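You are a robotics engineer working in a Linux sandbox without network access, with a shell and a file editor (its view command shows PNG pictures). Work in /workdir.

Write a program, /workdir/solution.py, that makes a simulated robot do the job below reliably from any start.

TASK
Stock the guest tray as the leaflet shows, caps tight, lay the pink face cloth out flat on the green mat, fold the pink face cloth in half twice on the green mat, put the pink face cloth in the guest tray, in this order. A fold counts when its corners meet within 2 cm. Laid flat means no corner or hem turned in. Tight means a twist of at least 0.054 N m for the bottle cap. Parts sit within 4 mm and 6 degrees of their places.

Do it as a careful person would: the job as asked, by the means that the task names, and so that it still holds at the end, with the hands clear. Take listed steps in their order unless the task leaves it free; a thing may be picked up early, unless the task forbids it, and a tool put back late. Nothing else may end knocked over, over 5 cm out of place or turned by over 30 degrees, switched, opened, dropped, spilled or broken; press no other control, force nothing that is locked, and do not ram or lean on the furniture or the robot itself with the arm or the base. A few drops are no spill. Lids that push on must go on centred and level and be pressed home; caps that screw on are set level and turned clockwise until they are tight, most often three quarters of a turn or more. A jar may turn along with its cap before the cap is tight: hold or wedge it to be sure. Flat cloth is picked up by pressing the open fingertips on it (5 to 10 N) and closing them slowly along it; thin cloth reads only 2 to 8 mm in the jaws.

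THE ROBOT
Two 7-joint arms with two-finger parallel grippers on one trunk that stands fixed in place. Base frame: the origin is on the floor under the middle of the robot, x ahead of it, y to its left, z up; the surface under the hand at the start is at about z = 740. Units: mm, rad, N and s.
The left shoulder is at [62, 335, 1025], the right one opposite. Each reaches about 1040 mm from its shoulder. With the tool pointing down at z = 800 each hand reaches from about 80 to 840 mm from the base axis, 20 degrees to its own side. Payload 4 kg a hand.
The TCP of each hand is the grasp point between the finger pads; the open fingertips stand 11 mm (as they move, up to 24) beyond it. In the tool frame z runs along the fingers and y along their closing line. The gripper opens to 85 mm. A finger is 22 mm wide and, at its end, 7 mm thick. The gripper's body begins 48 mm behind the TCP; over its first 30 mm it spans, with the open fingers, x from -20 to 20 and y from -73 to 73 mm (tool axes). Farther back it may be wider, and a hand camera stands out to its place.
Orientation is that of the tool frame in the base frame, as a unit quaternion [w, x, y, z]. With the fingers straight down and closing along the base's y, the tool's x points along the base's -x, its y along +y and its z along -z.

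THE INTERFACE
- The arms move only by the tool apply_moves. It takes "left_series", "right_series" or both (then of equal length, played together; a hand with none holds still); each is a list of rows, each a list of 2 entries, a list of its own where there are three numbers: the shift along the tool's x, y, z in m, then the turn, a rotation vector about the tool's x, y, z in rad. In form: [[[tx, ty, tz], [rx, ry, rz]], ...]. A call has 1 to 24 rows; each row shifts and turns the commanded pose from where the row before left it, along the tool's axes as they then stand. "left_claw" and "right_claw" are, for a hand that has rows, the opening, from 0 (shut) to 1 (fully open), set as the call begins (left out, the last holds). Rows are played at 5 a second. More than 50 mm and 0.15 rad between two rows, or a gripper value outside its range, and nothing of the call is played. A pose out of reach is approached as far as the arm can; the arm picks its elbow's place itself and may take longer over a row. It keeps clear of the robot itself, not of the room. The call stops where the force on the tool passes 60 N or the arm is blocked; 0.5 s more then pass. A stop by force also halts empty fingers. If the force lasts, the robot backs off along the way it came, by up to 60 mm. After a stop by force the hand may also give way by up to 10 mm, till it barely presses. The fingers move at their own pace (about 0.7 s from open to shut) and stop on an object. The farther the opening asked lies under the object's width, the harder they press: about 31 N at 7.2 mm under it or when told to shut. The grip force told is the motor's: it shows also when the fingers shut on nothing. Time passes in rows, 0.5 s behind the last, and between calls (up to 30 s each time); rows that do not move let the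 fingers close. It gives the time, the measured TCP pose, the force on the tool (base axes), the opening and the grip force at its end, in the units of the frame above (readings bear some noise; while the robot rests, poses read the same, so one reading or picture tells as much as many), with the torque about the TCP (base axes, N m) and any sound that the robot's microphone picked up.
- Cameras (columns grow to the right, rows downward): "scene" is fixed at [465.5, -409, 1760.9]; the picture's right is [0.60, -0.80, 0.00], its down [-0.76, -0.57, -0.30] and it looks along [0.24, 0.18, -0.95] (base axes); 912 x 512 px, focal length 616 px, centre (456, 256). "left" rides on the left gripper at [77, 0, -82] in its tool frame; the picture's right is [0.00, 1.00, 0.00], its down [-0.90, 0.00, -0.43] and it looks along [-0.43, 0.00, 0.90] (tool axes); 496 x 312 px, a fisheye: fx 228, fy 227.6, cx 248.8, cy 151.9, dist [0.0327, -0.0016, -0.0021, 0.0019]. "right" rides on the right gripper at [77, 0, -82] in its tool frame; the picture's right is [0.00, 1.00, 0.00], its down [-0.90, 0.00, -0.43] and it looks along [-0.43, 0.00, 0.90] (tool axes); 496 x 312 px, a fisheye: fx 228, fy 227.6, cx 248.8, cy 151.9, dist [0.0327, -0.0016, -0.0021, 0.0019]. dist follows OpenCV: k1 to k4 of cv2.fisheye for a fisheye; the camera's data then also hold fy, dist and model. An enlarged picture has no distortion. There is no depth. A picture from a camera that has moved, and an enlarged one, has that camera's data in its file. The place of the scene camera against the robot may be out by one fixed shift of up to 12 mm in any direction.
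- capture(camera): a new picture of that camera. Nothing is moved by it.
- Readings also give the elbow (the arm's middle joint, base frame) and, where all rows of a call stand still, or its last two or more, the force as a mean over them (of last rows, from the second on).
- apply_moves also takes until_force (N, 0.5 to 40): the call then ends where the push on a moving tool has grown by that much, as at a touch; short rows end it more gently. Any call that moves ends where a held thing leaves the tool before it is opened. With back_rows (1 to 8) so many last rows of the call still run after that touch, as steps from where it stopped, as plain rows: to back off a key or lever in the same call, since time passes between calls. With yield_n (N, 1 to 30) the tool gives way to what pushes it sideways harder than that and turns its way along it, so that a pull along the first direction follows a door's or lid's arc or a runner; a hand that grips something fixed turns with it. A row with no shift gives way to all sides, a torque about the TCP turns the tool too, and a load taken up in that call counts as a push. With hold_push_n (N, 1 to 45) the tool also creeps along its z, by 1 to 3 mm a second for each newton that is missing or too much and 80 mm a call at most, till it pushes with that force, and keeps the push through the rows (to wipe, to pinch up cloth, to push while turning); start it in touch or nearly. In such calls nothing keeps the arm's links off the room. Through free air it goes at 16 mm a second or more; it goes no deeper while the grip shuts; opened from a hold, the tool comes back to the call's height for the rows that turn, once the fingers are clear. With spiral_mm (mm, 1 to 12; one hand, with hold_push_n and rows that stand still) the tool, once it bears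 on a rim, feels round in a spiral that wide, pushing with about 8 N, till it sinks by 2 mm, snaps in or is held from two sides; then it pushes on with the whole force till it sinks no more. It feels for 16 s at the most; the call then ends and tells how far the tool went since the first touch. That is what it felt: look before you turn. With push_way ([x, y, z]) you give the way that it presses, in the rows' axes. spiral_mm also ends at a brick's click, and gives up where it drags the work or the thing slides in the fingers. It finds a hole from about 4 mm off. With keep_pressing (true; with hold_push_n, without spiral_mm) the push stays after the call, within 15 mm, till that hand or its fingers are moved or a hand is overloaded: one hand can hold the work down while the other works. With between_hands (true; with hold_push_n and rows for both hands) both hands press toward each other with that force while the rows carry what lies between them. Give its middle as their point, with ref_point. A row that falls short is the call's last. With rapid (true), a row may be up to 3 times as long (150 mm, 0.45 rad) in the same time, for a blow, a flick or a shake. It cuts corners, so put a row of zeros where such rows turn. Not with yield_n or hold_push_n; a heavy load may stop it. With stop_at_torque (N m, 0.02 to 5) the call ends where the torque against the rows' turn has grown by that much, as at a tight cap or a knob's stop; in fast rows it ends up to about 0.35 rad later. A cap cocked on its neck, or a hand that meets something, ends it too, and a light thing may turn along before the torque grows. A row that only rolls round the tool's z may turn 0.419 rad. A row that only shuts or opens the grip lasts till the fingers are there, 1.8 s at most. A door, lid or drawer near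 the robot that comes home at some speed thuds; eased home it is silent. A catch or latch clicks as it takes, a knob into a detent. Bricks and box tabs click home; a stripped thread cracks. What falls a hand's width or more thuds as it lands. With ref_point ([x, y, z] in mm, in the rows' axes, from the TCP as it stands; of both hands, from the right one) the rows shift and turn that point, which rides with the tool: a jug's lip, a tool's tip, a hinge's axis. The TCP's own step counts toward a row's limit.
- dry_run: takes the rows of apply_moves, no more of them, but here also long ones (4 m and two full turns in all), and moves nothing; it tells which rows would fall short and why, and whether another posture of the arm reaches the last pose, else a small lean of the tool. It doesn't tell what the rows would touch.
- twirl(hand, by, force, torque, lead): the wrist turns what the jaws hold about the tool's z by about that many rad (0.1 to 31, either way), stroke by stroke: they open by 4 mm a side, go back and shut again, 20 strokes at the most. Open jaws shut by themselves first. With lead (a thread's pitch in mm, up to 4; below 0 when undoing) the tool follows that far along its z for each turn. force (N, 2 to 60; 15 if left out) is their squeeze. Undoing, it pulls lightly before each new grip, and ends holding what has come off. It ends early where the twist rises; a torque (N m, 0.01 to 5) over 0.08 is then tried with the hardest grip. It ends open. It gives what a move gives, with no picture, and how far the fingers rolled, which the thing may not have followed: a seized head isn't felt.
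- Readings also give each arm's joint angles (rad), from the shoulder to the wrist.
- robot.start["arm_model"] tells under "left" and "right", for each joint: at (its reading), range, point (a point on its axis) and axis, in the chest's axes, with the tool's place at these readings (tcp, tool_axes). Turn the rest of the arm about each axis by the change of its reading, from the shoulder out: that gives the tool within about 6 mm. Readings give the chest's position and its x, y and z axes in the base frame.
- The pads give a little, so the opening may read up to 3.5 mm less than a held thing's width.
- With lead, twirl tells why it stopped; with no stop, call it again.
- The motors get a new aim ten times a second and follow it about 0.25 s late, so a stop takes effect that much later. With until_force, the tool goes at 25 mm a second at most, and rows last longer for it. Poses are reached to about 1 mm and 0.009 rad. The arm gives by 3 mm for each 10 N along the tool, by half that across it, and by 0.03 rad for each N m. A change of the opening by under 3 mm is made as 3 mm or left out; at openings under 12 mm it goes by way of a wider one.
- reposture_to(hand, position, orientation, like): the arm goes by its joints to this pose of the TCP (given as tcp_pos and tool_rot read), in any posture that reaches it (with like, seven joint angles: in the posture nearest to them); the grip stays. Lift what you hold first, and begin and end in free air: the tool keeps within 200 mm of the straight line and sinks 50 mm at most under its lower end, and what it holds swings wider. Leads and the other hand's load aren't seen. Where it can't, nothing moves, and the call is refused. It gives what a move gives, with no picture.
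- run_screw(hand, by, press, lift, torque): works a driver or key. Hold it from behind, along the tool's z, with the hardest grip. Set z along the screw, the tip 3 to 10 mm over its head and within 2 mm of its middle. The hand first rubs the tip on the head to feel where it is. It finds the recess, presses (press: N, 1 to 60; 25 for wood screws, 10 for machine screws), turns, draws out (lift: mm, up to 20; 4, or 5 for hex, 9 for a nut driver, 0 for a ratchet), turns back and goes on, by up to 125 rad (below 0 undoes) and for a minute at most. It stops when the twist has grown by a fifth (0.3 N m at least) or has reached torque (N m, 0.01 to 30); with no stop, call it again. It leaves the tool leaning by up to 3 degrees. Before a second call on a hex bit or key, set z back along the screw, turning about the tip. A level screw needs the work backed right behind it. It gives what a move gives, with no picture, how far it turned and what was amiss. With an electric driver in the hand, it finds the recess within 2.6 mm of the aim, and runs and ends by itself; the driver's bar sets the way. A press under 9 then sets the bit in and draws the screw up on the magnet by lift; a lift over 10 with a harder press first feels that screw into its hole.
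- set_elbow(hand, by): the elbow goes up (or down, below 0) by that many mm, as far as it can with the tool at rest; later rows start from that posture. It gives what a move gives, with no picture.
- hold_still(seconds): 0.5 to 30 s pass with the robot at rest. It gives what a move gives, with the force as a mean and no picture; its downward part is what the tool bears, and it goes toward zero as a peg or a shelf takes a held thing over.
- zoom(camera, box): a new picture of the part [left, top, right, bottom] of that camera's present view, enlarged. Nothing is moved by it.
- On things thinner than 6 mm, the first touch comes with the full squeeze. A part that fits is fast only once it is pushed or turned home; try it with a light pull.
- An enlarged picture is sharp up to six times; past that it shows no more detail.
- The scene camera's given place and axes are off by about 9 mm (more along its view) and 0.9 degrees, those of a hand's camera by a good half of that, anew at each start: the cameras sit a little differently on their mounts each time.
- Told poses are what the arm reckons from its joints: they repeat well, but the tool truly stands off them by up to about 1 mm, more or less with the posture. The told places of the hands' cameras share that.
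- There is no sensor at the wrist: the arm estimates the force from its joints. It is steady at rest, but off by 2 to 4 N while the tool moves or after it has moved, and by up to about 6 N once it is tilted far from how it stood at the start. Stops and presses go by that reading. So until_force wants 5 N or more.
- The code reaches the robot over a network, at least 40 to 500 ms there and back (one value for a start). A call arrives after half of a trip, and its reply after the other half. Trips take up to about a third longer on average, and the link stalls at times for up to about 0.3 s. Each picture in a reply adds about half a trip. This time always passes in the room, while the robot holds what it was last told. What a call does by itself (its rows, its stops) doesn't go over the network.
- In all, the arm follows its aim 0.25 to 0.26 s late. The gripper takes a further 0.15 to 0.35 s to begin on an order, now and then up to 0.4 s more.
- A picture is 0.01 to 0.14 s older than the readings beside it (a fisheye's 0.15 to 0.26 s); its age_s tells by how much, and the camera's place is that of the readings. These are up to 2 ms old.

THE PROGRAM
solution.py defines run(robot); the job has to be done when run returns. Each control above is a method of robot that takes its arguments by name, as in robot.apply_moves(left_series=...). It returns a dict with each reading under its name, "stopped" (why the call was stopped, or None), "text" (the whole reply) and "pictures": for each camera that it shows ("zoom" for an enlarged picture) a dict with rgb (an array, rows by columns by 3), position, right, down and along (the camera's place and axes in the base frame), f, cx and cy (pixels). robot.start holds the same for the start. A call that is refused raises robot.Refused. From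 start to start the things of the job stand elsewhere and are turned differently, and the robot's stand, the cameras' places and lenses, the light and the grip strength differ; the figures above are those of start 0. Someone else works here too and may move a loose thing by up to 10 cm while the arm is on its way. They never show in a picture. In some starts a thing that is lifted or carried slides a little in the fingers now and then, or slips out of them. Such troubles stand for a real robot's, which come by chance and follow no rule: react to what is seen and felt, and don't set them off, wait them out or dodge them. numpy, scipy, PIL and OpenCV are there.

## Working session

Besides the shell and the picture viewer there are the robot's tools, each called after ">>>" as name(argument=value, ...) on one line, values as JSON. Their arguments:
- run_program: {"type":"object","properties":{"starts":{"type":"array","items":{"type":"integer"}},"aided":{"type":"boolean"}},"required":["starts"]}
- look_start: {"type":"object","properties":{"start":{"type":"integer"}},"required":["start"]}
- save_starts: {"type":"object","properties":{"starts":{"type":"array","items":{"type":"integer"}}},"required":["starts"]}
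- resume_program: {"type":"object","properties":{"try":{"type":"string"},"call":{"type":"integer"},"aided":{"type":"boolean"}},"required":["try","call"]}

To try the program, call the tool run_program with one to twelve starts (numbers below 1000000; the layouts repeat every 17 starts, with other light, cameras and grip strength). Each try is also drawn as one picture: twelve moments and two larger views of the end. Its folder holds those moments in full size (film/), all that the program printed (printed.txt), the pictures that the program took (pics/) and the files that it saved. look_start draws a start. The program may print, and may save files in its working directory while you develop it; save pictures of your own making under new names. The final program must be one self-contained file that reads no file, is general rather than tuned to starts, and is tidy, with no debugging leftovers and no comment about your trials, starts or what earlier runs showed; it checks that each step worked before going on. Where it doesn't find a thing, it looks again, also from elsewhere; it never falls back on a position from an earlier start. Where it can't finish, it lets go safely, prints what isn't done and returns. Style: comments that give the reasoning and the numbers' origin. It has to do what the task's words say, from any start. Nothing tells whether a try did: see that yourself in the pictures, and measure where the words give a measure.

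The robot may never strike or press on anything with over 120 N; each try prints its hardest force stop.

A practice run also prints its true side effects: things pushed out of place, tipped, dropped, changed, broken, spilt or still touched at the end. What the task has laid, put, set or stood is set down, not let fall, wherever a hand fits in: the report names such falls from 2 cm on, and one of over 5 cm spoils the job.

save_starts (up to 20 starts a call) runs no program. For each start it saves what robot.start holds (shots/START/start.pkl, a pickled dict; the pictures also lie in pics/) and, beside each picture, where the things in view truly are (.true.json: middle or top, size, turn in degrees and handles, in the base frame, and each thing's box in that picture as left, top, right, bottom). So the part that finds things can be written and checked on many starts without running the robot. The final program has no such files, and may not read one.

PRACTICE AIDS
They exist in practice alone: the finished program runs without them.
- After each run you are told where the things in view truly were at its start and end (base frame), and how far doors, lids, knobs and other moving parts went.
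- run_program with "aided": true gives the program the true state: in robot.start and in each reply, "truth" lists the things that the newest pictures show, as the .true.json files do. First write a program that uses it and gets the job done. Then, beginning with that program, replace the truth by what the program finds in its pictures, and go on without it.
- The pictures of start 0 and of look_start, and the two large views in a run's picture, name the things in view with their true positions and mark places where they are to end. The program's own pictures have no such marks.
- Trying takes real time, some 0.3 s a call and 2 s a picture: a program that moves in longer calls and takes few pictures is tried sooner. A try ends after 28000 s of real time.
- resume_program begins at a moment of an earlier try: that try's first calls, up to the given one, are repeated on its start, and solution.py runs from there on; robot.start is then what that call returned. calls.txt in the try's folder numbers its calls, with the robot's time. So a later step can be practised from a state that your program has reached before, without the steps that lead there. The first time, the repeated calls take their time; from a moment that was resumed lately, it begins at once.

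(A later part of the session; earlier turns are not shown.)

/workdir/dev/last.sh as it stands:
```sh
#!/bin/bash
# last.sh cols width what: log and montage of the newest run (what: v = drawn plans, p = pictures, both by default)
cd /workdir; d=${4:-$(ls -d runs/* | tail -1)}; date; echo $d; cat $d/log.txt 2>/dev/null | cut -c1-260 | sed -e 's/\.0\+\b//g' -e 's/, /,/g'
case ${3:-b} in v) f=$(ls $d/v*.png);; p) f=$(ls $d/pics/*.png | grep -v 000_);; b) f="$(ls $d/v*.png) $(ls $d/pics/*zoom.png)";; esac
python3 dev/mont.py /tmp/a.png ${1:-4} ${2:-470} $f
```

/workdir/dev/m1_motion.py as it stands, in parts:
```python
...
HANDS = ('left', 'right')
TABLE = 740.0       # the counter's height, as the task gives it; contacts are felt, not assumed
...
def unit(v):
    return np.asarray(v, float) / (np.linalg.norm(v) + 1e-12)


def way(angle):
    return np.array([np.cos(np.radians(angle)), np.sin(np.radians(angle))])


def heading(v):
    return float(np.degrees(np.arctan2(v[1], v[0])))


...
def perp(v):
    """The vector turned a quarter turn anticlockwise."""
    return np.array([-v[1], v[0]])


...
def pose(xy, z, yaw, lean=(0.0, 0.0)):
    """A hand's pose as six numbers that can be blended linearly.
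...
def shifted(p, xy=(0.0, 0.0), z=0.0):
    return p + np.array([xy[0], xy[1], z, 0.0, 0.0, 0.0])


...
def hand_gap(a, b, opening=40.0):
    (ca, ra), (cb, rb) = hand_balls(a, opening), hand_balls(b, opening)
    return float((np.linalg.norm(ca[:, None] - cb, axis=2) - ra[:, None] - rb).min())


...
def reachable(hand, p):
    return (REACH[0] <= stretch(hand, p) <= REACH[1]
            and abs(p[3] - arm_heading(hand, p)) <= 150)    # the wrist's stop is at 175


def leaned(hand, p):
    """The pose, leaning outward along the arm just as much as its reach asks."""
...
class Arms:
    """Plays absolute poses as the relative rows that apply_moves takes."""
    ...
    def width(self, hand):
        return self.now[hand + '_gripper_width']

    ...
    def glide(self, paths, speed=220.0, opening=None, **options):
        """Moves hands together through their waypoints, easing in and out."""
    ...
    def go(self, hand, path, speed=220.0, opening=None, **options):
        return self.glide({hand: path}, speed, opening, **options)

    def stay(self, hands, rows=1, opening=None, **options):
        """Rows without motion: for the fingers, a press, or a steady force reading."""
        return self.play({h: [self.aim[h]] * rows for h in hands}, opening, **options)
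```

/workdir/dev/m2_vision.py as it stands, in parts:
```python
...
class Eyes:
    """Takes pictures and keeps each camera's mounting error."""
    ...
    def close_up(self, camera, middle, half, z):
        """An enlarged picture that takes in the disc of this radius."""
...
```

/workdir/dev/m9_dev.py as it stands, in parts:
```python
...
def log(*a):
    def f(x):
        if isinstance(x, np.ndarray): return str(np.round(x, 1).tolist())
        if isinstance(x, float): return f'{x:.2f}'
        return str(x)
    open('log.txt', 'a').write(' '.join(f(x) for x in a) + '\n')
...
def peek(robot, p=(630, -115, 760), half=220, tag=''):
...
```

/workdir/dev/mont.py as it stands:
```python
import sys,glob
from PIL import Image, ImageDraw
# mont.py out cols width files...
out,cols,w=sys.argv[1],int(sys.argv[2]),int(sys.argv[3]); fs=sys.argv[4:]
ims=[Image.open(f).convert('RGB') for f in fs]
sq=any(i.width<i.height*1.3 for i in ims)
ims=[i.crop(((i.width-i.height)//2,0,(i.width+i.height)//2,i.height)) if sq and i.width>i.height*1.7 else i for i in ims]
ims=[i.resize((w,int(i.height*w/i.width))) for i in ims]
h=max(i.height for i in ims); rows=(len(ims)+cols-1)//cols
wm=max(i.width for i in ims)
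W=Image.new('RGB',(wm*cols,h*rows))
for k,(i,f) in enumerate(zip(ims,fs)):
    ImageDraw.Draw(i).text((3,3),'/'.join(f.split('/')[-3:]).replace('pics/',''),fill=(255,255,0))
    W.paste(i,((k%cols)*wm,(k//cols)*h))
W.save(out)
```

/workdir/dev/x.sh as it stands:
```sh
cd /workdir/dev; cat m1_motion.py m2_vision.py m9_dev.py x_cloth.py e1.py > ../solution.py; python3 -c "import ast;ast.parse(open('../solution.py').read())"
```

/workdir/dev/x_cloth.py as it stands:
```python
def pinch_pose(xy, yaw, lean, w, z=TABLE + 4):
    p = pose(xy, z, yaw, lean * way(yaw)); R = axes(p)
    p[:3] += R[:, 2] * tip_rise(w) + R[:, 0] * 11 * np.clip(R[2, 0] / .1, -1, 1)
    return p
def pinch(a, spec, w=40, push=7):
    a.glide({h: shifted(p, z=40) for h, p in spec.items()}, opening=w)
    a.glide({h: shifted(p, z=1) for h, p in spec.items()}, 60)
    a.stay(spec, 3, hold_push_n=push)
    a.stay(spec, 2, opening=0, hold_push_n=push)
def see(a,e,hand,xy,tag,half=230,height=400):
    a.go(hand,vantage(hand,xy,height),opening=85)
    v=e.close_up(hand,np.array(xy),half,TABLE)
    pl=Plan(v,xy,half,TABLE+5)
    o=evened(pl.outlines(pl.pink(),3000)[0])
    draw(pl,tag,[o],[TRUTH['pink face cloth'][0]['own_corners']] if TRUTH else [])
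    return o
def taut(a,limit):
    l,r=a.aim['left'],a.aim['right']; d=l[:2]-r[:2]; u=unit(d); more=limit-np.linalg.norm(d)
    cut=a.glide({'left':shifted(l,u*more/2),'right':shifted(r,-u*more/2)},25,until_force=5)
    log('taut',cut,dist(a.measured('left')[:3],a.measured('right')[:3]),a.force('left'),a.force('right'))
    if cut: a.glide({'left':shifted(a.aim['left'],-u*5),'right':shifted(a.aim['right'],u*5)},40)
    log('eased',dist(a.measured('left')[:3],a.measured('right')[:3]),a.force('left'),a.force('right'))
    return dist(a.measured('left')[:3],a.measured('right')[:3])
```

View /tmp/a.png

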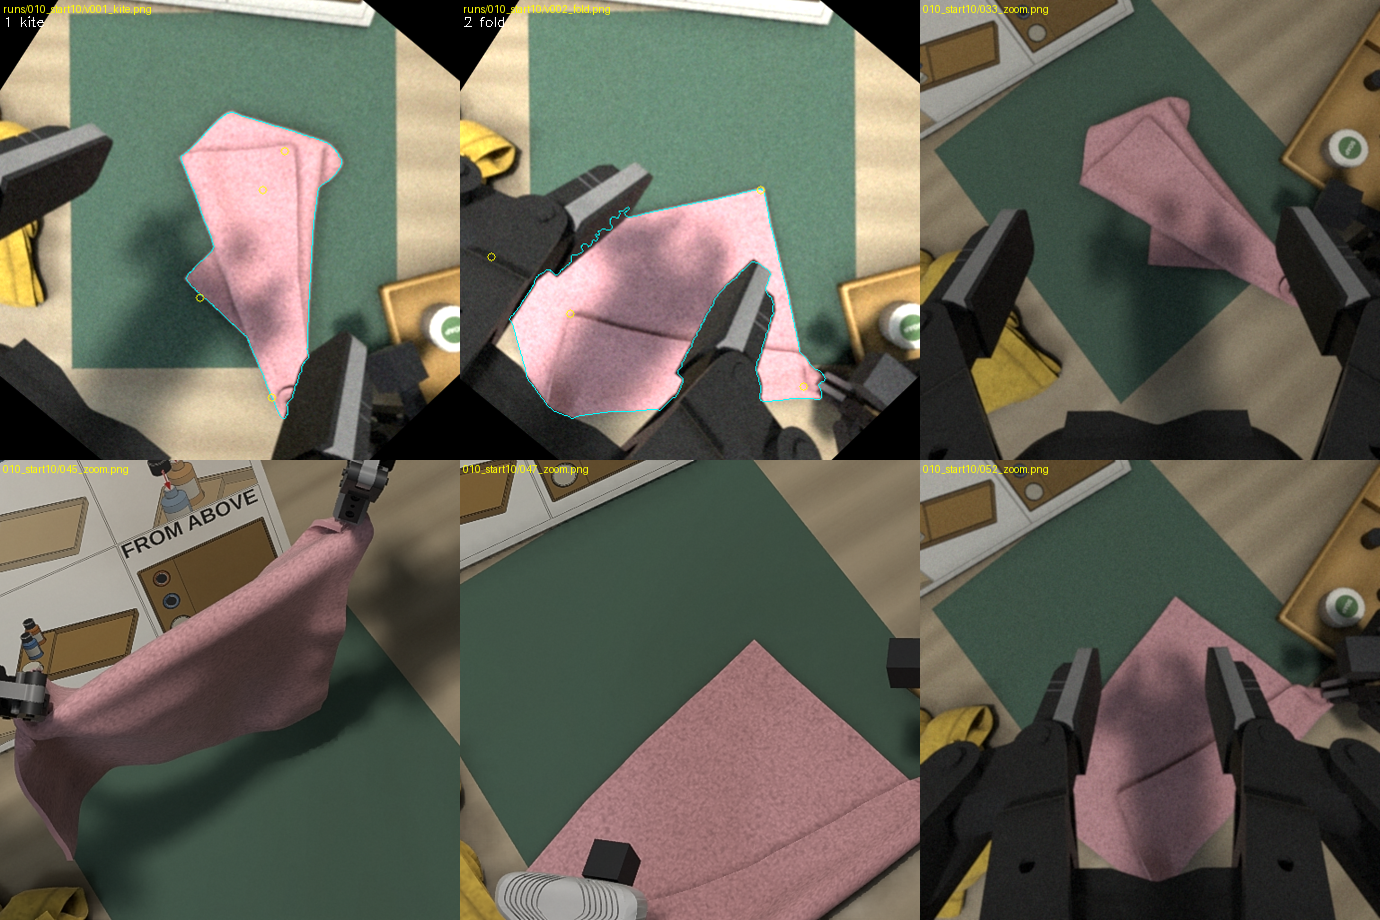

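```bash
cd /workdir/dev; tail -2 ../runs/010_start10/calls.txt; sed -i 's/aside=10.0/aside=18.0/' m2_vision.py; sed -i 's/a.go(hand,vantage(hand,xy,height))/a.go(hand,vantage(hand,xy,height),opening=85)/' x_cloth.py
cat > e1.py <<'E'
def run(robot):
    a=Arms(robot); e=Eyes(a)
    a.stay(['right'],3,opening=40)
    a.go('right',shifted(a.aim['right'],(0,-20),80))
    c=peek(robot)
    l,r=c[1][:2].astype(float),c[0][:2].astype(float); u=unit(l-r); n=perp(u)
    pl=pinch_pose(l-u*16+n*15,heading(-u),10,40); pr=pinch_pose(r+u*16+n*15,heading(u),10,40)
    log('gap',hand_gap(pl,pr),reachable('left',pl),reachable('right',pr))
    a.glide({'left':shifted(pl,z=120),'right':shifted(pr,z=120)})
    pinch(a,{'left':pl,'right':pr})
    log('w',a.width('left'),a.width('right'))
    e.close_up('left',pl,50,TABLE); e.close_up('right',pr,50,TABLE)
    a.glide({h:shifted(a.aim[h],z=40) for h in HANDS},60)
    e.close_up('left',pl,50,TABLE+40); e.close_up('right',pr,50,TABLE+40)
    d=225
    L=lambda x,z,k=0: leaned('left',pose((x,-115+d/2),z,-90,25*way(-90)+k*way(0)))
    R=lambda x,z,k=0: leaned('right',pose((x,-115-d/2),z,90,25*way(90)+k*way(0)))
    a.glide({'left':L(700,1040,20),'right':R(700,1040,20)},120)
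    d=taut(a,290)
    peek(robot,(700,-115,900))
    a.glide({'left':[L(765,1030,25),L(765,1005,25),L(520,775),L(495,752)],'right':[R(765,1030,25),R(765,1005,25),R(520,775),R(495,752)]},120)
    peek(robot)
    a.stay(HANDS,3,opening=30)
    peek(robot)
    a.glide({h:shifted(a.aim[h],(-20,0),50) for h in HANDS},100)
    a.go('left',pose((400,250),950,-20))
    o=see(a,e,'right',(630,-115),'flat')
E
sh x.sh
```

```text
39 69.5 s apply_moves
40 69.6 s zoom
```

>>> resume_program(try="010_start10", call=40, aided=true)

```text
start 10: the program ran to its end; ended at 106 s after 28 calls; force stops 0; side effects: none; picture: runs/011_start10/film.png
truly, at the start (base frame, mm): guest tray middle [485.0, -407.0, 750.0], turned 104.0 degrees; little shampoo bottle middle [420.0, -338.0, 780.0], turned 104.0 degrees; little lotion bottle middle [444.0, -434.0, 780.0], turned 104.0 degrees; round soap middle [505.0, -321.0, 757.0], turned 104.0 degrees; bottle cap middle [478.0, -380.0, 753.0], turned 104.0 degrees; bottle cap middle [538.0, -414.0, 753.0], turned 104.0 degrees; pink face cloth middle [806.0, -405.0, 762.0], its own corners [[806.0, -327.0, 746.0], [753.0, -410.0, 743.0], [825.0, -544.0, 743.0], [881.0, -325.0, 744.0]], 33% lying open; green mat top [640.0, -115.0, 740.0], turned -90.0 degrees; guest tray inside top [476.0, -374.0, 745.0], turned 104.0 degrees; yellow t-shirt middle [624.0, 155.0, 763.0], its own corners (two of the hem, then the upper outer ends) [[535.0, 135.0, 742.0], [605.0, 76.0, 755.0], [679.0, 67.0, 751.0], [589.0, 256.0, 741.0]], the middle of its top edge [731.0, 122.0, 754.0], 24% lying open
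truly, at the end (base frame, mm): guest tray middle [485.0, -407.0, 750.0], turned 104.0 degrees; little shampoo bottle middle [420.0, -338.0, 780.0], turned 104.0 degrees; little lotion bottle middle [444.0, -434.0, 780.0], turned 104.0 degrees; round soap middle [505.0, -321.0, 757.0], turned 104.0 degrees; bottle cap middle [478.0, -380.0, 753.0], turned 104.0 degrees; pink face cloth middle [634.0, -116.0, 745.0], its own corners [[590.0, -252.0, 749.0], [579.0, 27.0, 749.0], [763.0, 18.0, 747.0], [753.0, -258.0, 756.0]], 83% lying open; green mat top [640.0, -115.0, 740.0], turned -90.0 degrees; guest tray inside top [476.0, -374.0, 745.0], turned 104.0 degrees; yellow t-shirt middle [624.0, 154.0, 763.0], its own corners (two of the hem, then the upper outer ends) [[533.0, 70.0, 742.0], [609.0, 77.0, 751.0], [679.0, 67.0, 751.0], [589.0, 256.0, 741.0]], the middle of its top edge [731.0, 122.0, 754.0], 24% lying open; folded blue t-shirt middle [611.0, 394.0, 770.0], turned -89.0 degrees; folded blue t-shirt middle [607.0, 387.0, 750.0], turned -91.0 degrees; guest tray leaflet middle [923.0, -54.0, 873.0], turned -97.0 degrees
```

```bash
cd /workdir; dev/last.sh 4 400
```

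```text
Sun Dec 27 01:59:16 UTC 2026
runs/011_start10
cloth  [[640,-186,743],[573,84,743],[516,5,753],[454,-243,776]] 776 0.72
gap 56.86 True True
w 4.50 4.90
  true [[629,-186,746],[567,79,745],[524,6,753],[463,-242,775]] 775 0.66
  true [[629,-186,746],[567,79,745],[524,6,753],[463,-242,775]] 775 0.66
  true [[627,-187,782],[566,80,779],[529,8,757],[465,-239,775]] 794 0.64
  true [[627,-187,782],[566,80,779],[529,8,757],[465,-239,775]] 794 0.64
  ! 89.70 ["stopped in row 4 (left hand): the force on the tool changed by as much as was asked; the commanded pose now lies on the row's line,as far along as the tool got"]
taut stopped in row 4 (left hand): the force on the tool changed by as much as was asked; the commanded pose now lies on the row's line,as far along as the tool got 225.33 [-0.7,-3.7,-0.9] [1.5,2.4,-1.1]
eased 220.06 [-2.6,-1.1,-1.9] [1.3,-0.4,-0.8]
cloth  [[702,-252,1036],[707,20,1037],[705,20,788],[730,-250,795]] 1052 0.10
  ! 95.80 ['the right upper arm leant on something,up to 67 N','hardest press of base,trunk or arm so far: 66 N','stopped in row 19 (right hand): the arm was blocked (upper arm on something outside); the commanded pose is now the measured one']
cloth  [[570,-247,819],[571,22,808],[763,18,747],[753,-258,756]] 837 0.75
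  ! 97.80 ['hardest press of base,trunk or arm so far: 66 N']
cloth  [[590,-252,749],[579,27,749],[763,18,747],[753,-258,756]] 757 0.83
  ! 99.60 ['hardest press of base,trunk or arm so far: 66 N']
  ! 102.40 ['hardest press of base,trunk or arm so far: 66 N']
  ! 105.40 ['hardest press of base,trunk or arm so far: 66 N']
  true [[590,-252,749],[579,27,749],[763,18,747],[753,-258,756]] 757 0.83
```

View /tmp/a.png

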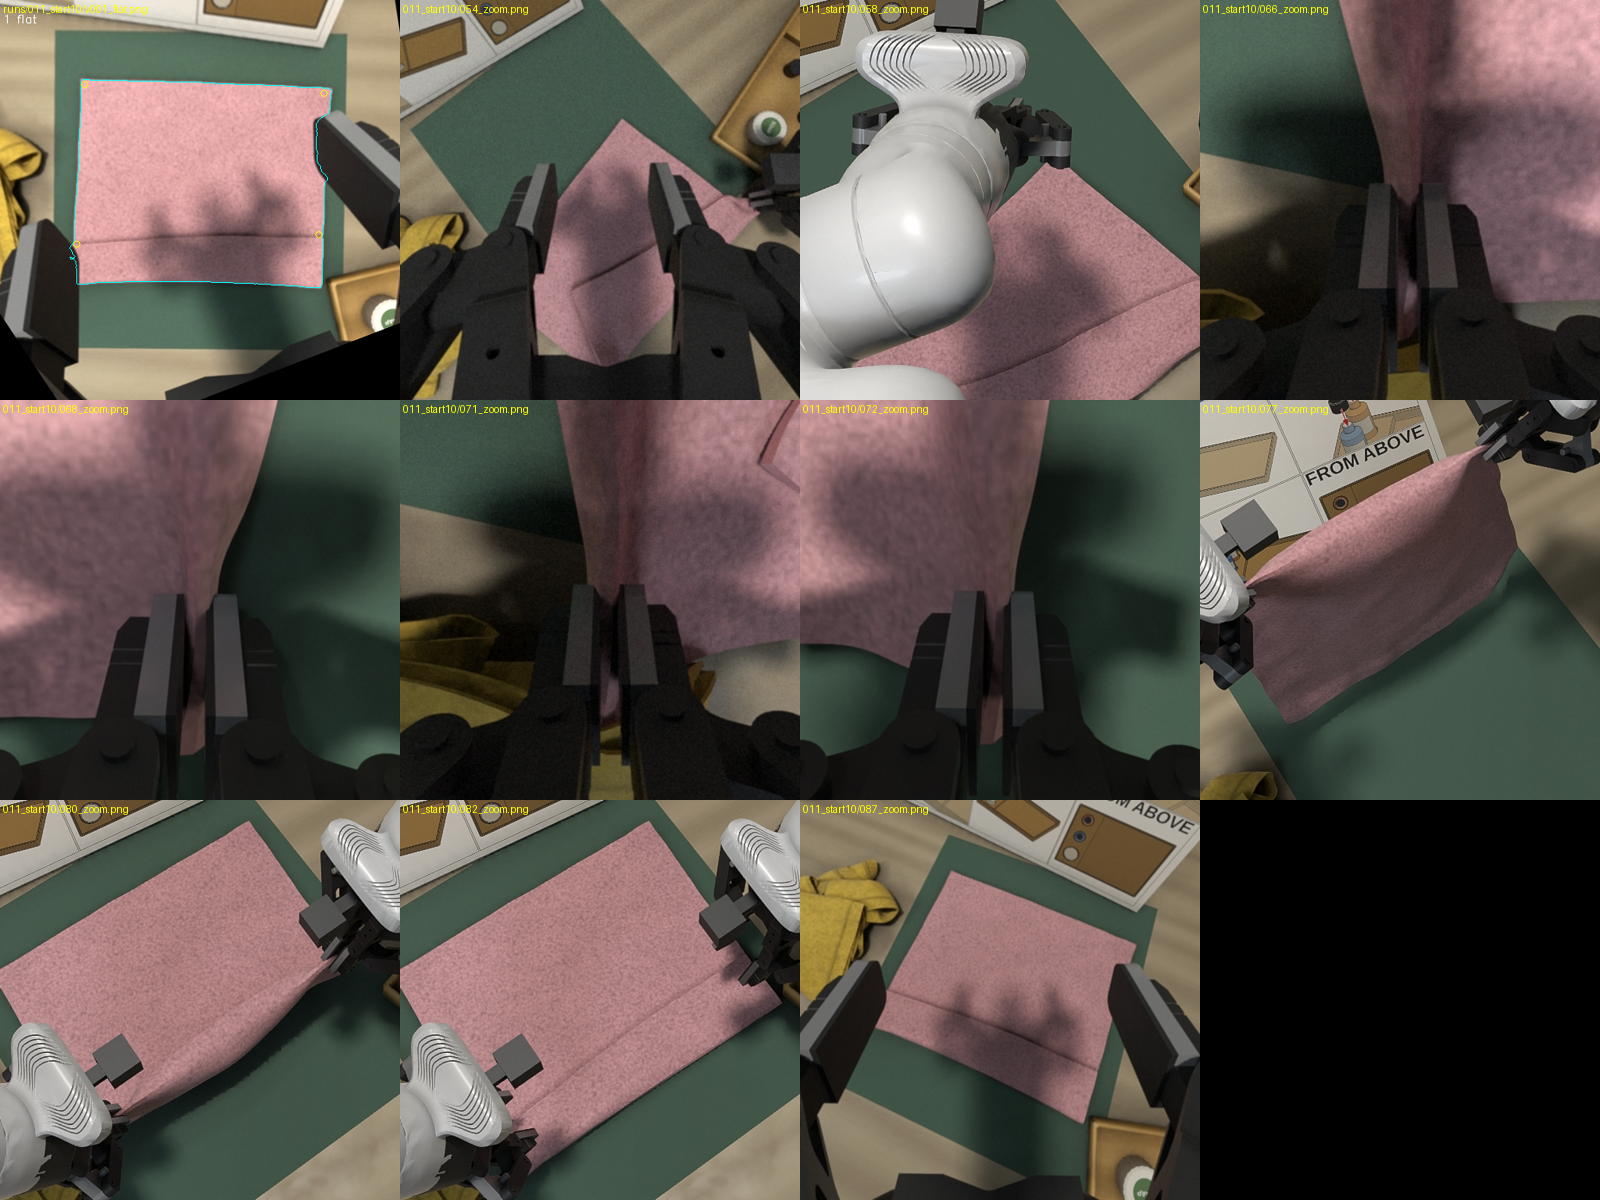

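```bash
cd /workdir; ls; ls dev; ls runs | tail -20; cat dev/m1_motion.py
```

```text
dev
pics
runs
shots
solution.py
start0
base0.py
e1.py
last.sh
m1_motion.py
m2_vision.py
m9_dev.py
mont.py
ortho.py
x.sh
x_cloth.py
002_start13
003_start13
004_start13
005_start10
005_start13
006_start10
007_start10
008_start10
009_start10
010_start10
011_start10
import cv2
import numpy as np
from scipy import ndimage
from scipy.optimize import least_squares
from scipy.spatial.transform import Rotation

# Lengths are in mm and angles in degrees, all in the base frame.

# ---------------------------------------------------------------- geometry

HANDS = ('left', 'right')
TABLE = 740.0       # the counter's height, as the task gives it; contacts are felt, not assumed
SHOULDER = {'left': np.array([60.0, 330.0, 1025.0]), 'right': np.array([60.0, -330.0, 1025.0])}
TIP = 24.0          # the shut fingertips stand this far beyond the TCP
WRIST = 309.5       # wrist centre behind the TCP, from arm_model
REACH = (290.0, 718.0)  # shoulder to wrist; the links allow 244 to 735, the ends are kept spare


def unit(v):
    return np.asarray(v, float) / (np.linalg.norm(v) + 1e-12)


def way(angle):
    return np.array([np.cos(np.radians(angle)), np.sin(np.radians(angle))])


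def heading(v):
    return float(np.degrees(np.arctan2(v[1], v[0])))


def wrap(angle, period=360.0):
    return (angle + period / 2) % period - period / 2


def perp(v):
    """The vector turned a quarter turn anticlockwise."""
    return np.array([-v[1], v[0]])


def spin(angle):
    return np.column_stack([way(angle), perp(way(angle))])


def dist(a, b):
    return float(np.linalg.norm(np.asarray(a, float) - b))


def pose(xy, z, yaw, lean=(0.0, 0.0)):
    """A hand's pose as six numbers that can be blended linearly.

    xy and z place the shut fingertips. yaw is the heading of the camera's side of the hand; it
    is never wrapped, so a blend cannot cross the wrist's end stop, which lies where the camera
    points back along the arm. lean tips the fingers from straight down toward its direction.
    """
    return np.array([xy[0], xy[1], z, yaw, lean[0], lean[1]], float)


def shifted(p, xy=(0.0, 0.0), z=0.0):
    return p + np.array([xy[0], xy[1], z, 0.0, 0.0, 0.0])


def axes(p):
    lean = Rotation.from_rotvec(np.radians([p[5], -p[4], 0.0])).as_matrix()
    c, s = way(p[3])
    return lean @ np.array([[c, s, 0.0], [s, -c, 0.0], [0.0, 0.0, -1.0]])


def tcp(p):
    return p[:3] - TIP * axes(p)[:, 2]


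def pose_of(position, matrix, near_yaw):
    z = matrix[:, 2]
    lean = unit(z[:2]) * np.degrees(np.arctan2(np.hypot(z[0], z[1]), -z[2]))
    upright = Rotation.from_rotvec(np.radians([-lean[1], lean[0], 0.0])).as_matrix() @ matrix
    tip = position + TIP * z
    return pose(tip, tip[2], near_yaw + wrap(heading(upright[:, 0]) - near_yaw), lean)


def tip_rise(opening):
    """How far the tips draw back as the jaws open: they swing on 57 mm links, 13 mm in all."""
    return 56.9 - np.sqrt(57.15 ** 2 - (opening / 2 - 5.2) ** 2)


def hand_balls(p, opening):
    """Balls (centres, radii) that wrap the hand, measured from pictures of it."""
    half = opening / 2
    balls = [(0, 0, -75, 30), (84, 0, -98, 22), (55, 0, -115, 15),      # palm, camera, its stalk
             (-40, 0, -92, 22), (-40, 0, -118, 22), (0, 0, -310, 55)]   # box on the back, wrist
    balls += [(0, 0, z, 41) for z in range(-115, -290, -40)]
    for side in (-1, 1):
        balls += [(0, side * (half + 3), 10 - tip_rise(opening), 12),
                  (0, side * (half + 8), -15 - tip_rise(opening), 16),
                  (0, side * (30 + 0.5 * half), -52, 25), (0, side * 42, -82, 25),
                  (57, side * 24, -152, 28)]                            # sensor head
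    balls = np.array(balls, float)
    return tcp(p) + balls[:, :3] @ axes(p).T, balls[:, 3]


def hand_gap(a, b, opening=40.0):
    (ca, ra), (cb, rb) = hand_balls(a, opening), hand_balls(b, opening)
    return float((np.linalg.norm(ca[:, None] - cb, axis=2) - ra[:, None] - rb).min())


def arm_heading(hand, p):
    return heading(p[:2] - SHOULDER[hand][:2])


def stretch(hand, p):
    return dist(p[:3] - (TIP + WRIST) * axes(p)[:, 2], SHOULDER[hand])


def reachable(hand, p):
    return (REACH[0] <= stretch(hand, p) <= REACH[1]
            and abs(p[3] - arm_heading(hand, p)) <= 150)    # the wrist's stop is at 175


def leaned(hand, p):
    """The pose, leaning outward along the arm just as much as its reach asks."""
    p = p.copy()
    for _ in range(70):
        if stretch(hand, p) <= REACH[1]:
            break
        p[4:] += way(arm_heading(hand, p))
    return p


# ---------------------------------------------------------------- moving

class Trouble(Exception):
    """A step cannot be done; the text tells which."""


class Arms:
    """Plays absolute poses as the relative rows that apply_moves takes."""

    ROW_TIME, ROW_SHIFT, ROW_TURN, ROWS = 0.2, 48.0, 0.145, 24   # just inside the limits

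    def __init__(self, robot):
        self.robot = robot
        self.now = robot.start
        self.aim = {h: pose((0, 0), 0, self.wrist_yaw(h)) for h in HANDS}
        self.aim = {h: self.measured(h) for h in HANDS}
        self.adrift = set()     # hands whose commanded pose is only roughly known after a contact

    def wrist_yaw(self, hand):
        """The yaw to within a fraction of a turn, from the last joint, to fix its winding."""
        last = np.degrees(self.now[hand + '_joint angles'][6])
        return arm_heading(hand, self.now[hand + '_tcp_pos']) + (last if hand == 'right' else -last)

    def measured(self, hand):
        w, x, y, z = self.now[hand + '_tool_rot']
        return pose_of(np.array(self.now[hand + '_tcp_pos'], float),
                       Rotation.from_quat([x, y, z, w]).as_matrix(), self.aim[hand][3])

    def width(self, hand):
        return self.now[hand + '_gripper_width']

    def force(self, hand):
        return np.array(self.now.get(hand + '_mean force', self.now[hand + '_force']), float)

    def call(self, name, **args):
        self.now = getattr(self.robot, name)(**args)
        trace(self, name, args)  #DEV
        return self.now

    def resync(self, hand):
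        self.aim[hand] = self.measured(hand)

    def play(self, tracks, opening=None, **options):
        """Plays lists of poses, one a row. Returns why the motion ended early, or None."""
        count = len(next(iter(tracks.values())))
        calls = -(-count // self.ROWS)
        for part in np.array_split(np.arange(count), calls):
            args = dict(options)
            for hand, track in tracks.items():
                rows, last = [], self.aim[hand]
                for p in (track[i] for i in part):
                    turn = Rotation.from_matrix(axes(last).T @ axes(p)).as_rotvec()
                    shift = axes(last).T @ (tcp(p) - tcp(last)) / 1000
                    rows.append([shift.tolist(), turn.tolist()])
                    last = p
                args[hand + '_series'] = rows
                if opening is not None:
                    args[hand + '_claw'] = min(1.0, opening / 85.0)
            reply = self.call('apply_moves', **args)
            cut = reply['stopped'] or ('out of reach' if 'out of reach' in reply['text'] else None)
            for hand, track in tracks.items():
                self.aim[hand] = track[part[-1]].copy()
                touching = bool(cut) or 'hold_push_n' in options or 'yield_n' in options
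                moved = dist(track[0][:3], track[part[-1]][:3]) > 5
                if touching or (hand in self.adrift and moved):
                    self.resync(hand)
                    (self.adrift.add if touching else self.adrift.discard)(hand)
            if cut:
                return cut
        return None

    def glide(self, paths, speed=220.0, opening=None, **options):
        """Moves hands together through their waypoints, easing in and out."""
        knots = {h: np.vstack([self.aim[h], np.atleast_2d(path)]) for h, path in paths.items()}
        legs = np.full(len(next(iter(knots.values()))) - 1, 1e-6)       # rows for each leg
        for k in knots.values():
            for i, (a, b) in enumerate(zip(k[:-1], k[1:])):
                turn = np.radians(np.hypot(b[3] - a[3], dist(a[4:], b[4:])))
                shift = dist(a[:3], b[:3])
                legs[i] = max(legs[i], shift / (speed * self.ROW_TIME), turn / self.ROW_TURN,
                              (shift + TIP * turn) / self.ROW_SHIFT)
        marks = np.concatenate([[0.0], np.cumsum(legs)])
        count = int(np.ceil(marks[-1])) + (2 if marks[-1] > 1 else 0)
        while True:
            pace = np.minimum(1.0, np.minimum(np.arange(count) + 1, count - np.arange(count)) / 2.5)
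            at = np.cumsum(pace) / pace.sum() * marks[-1]
            tracks = {h: np.column_stack([np.interp(at, marks, k[:, i]) for i in range(6)])
                      for h, k in knots.items()}
            if all(self.fits(self.aim[h], track) for h, track in tracks.items()):
                return self.play(tracks, opening, **options)
            count += 1

    def fits(self, last, track):
        for p in track:
            turn = Rotation.from_matrix(axes(last).T @ axes(p)).magnitude()
            if turn > self.ROW_TURN + 0.003 or dist(tcp(p), tcp(last)) > self.ROW_SHIFT + 1:
                return False
            last = p
        return True

    def go(self, hand, path, speed=220.0, opening=None, **options):
        return self.glide({hand: path}, speed, opening, **options)

    def stay(self, hands, rows=1, opening=None, **options):
        """Rows without motion: for the fingers, a press, or a steady force reading."""
        return self.play({h: [self.aim[h]] * rows for h in hands}, opening, **options)
```

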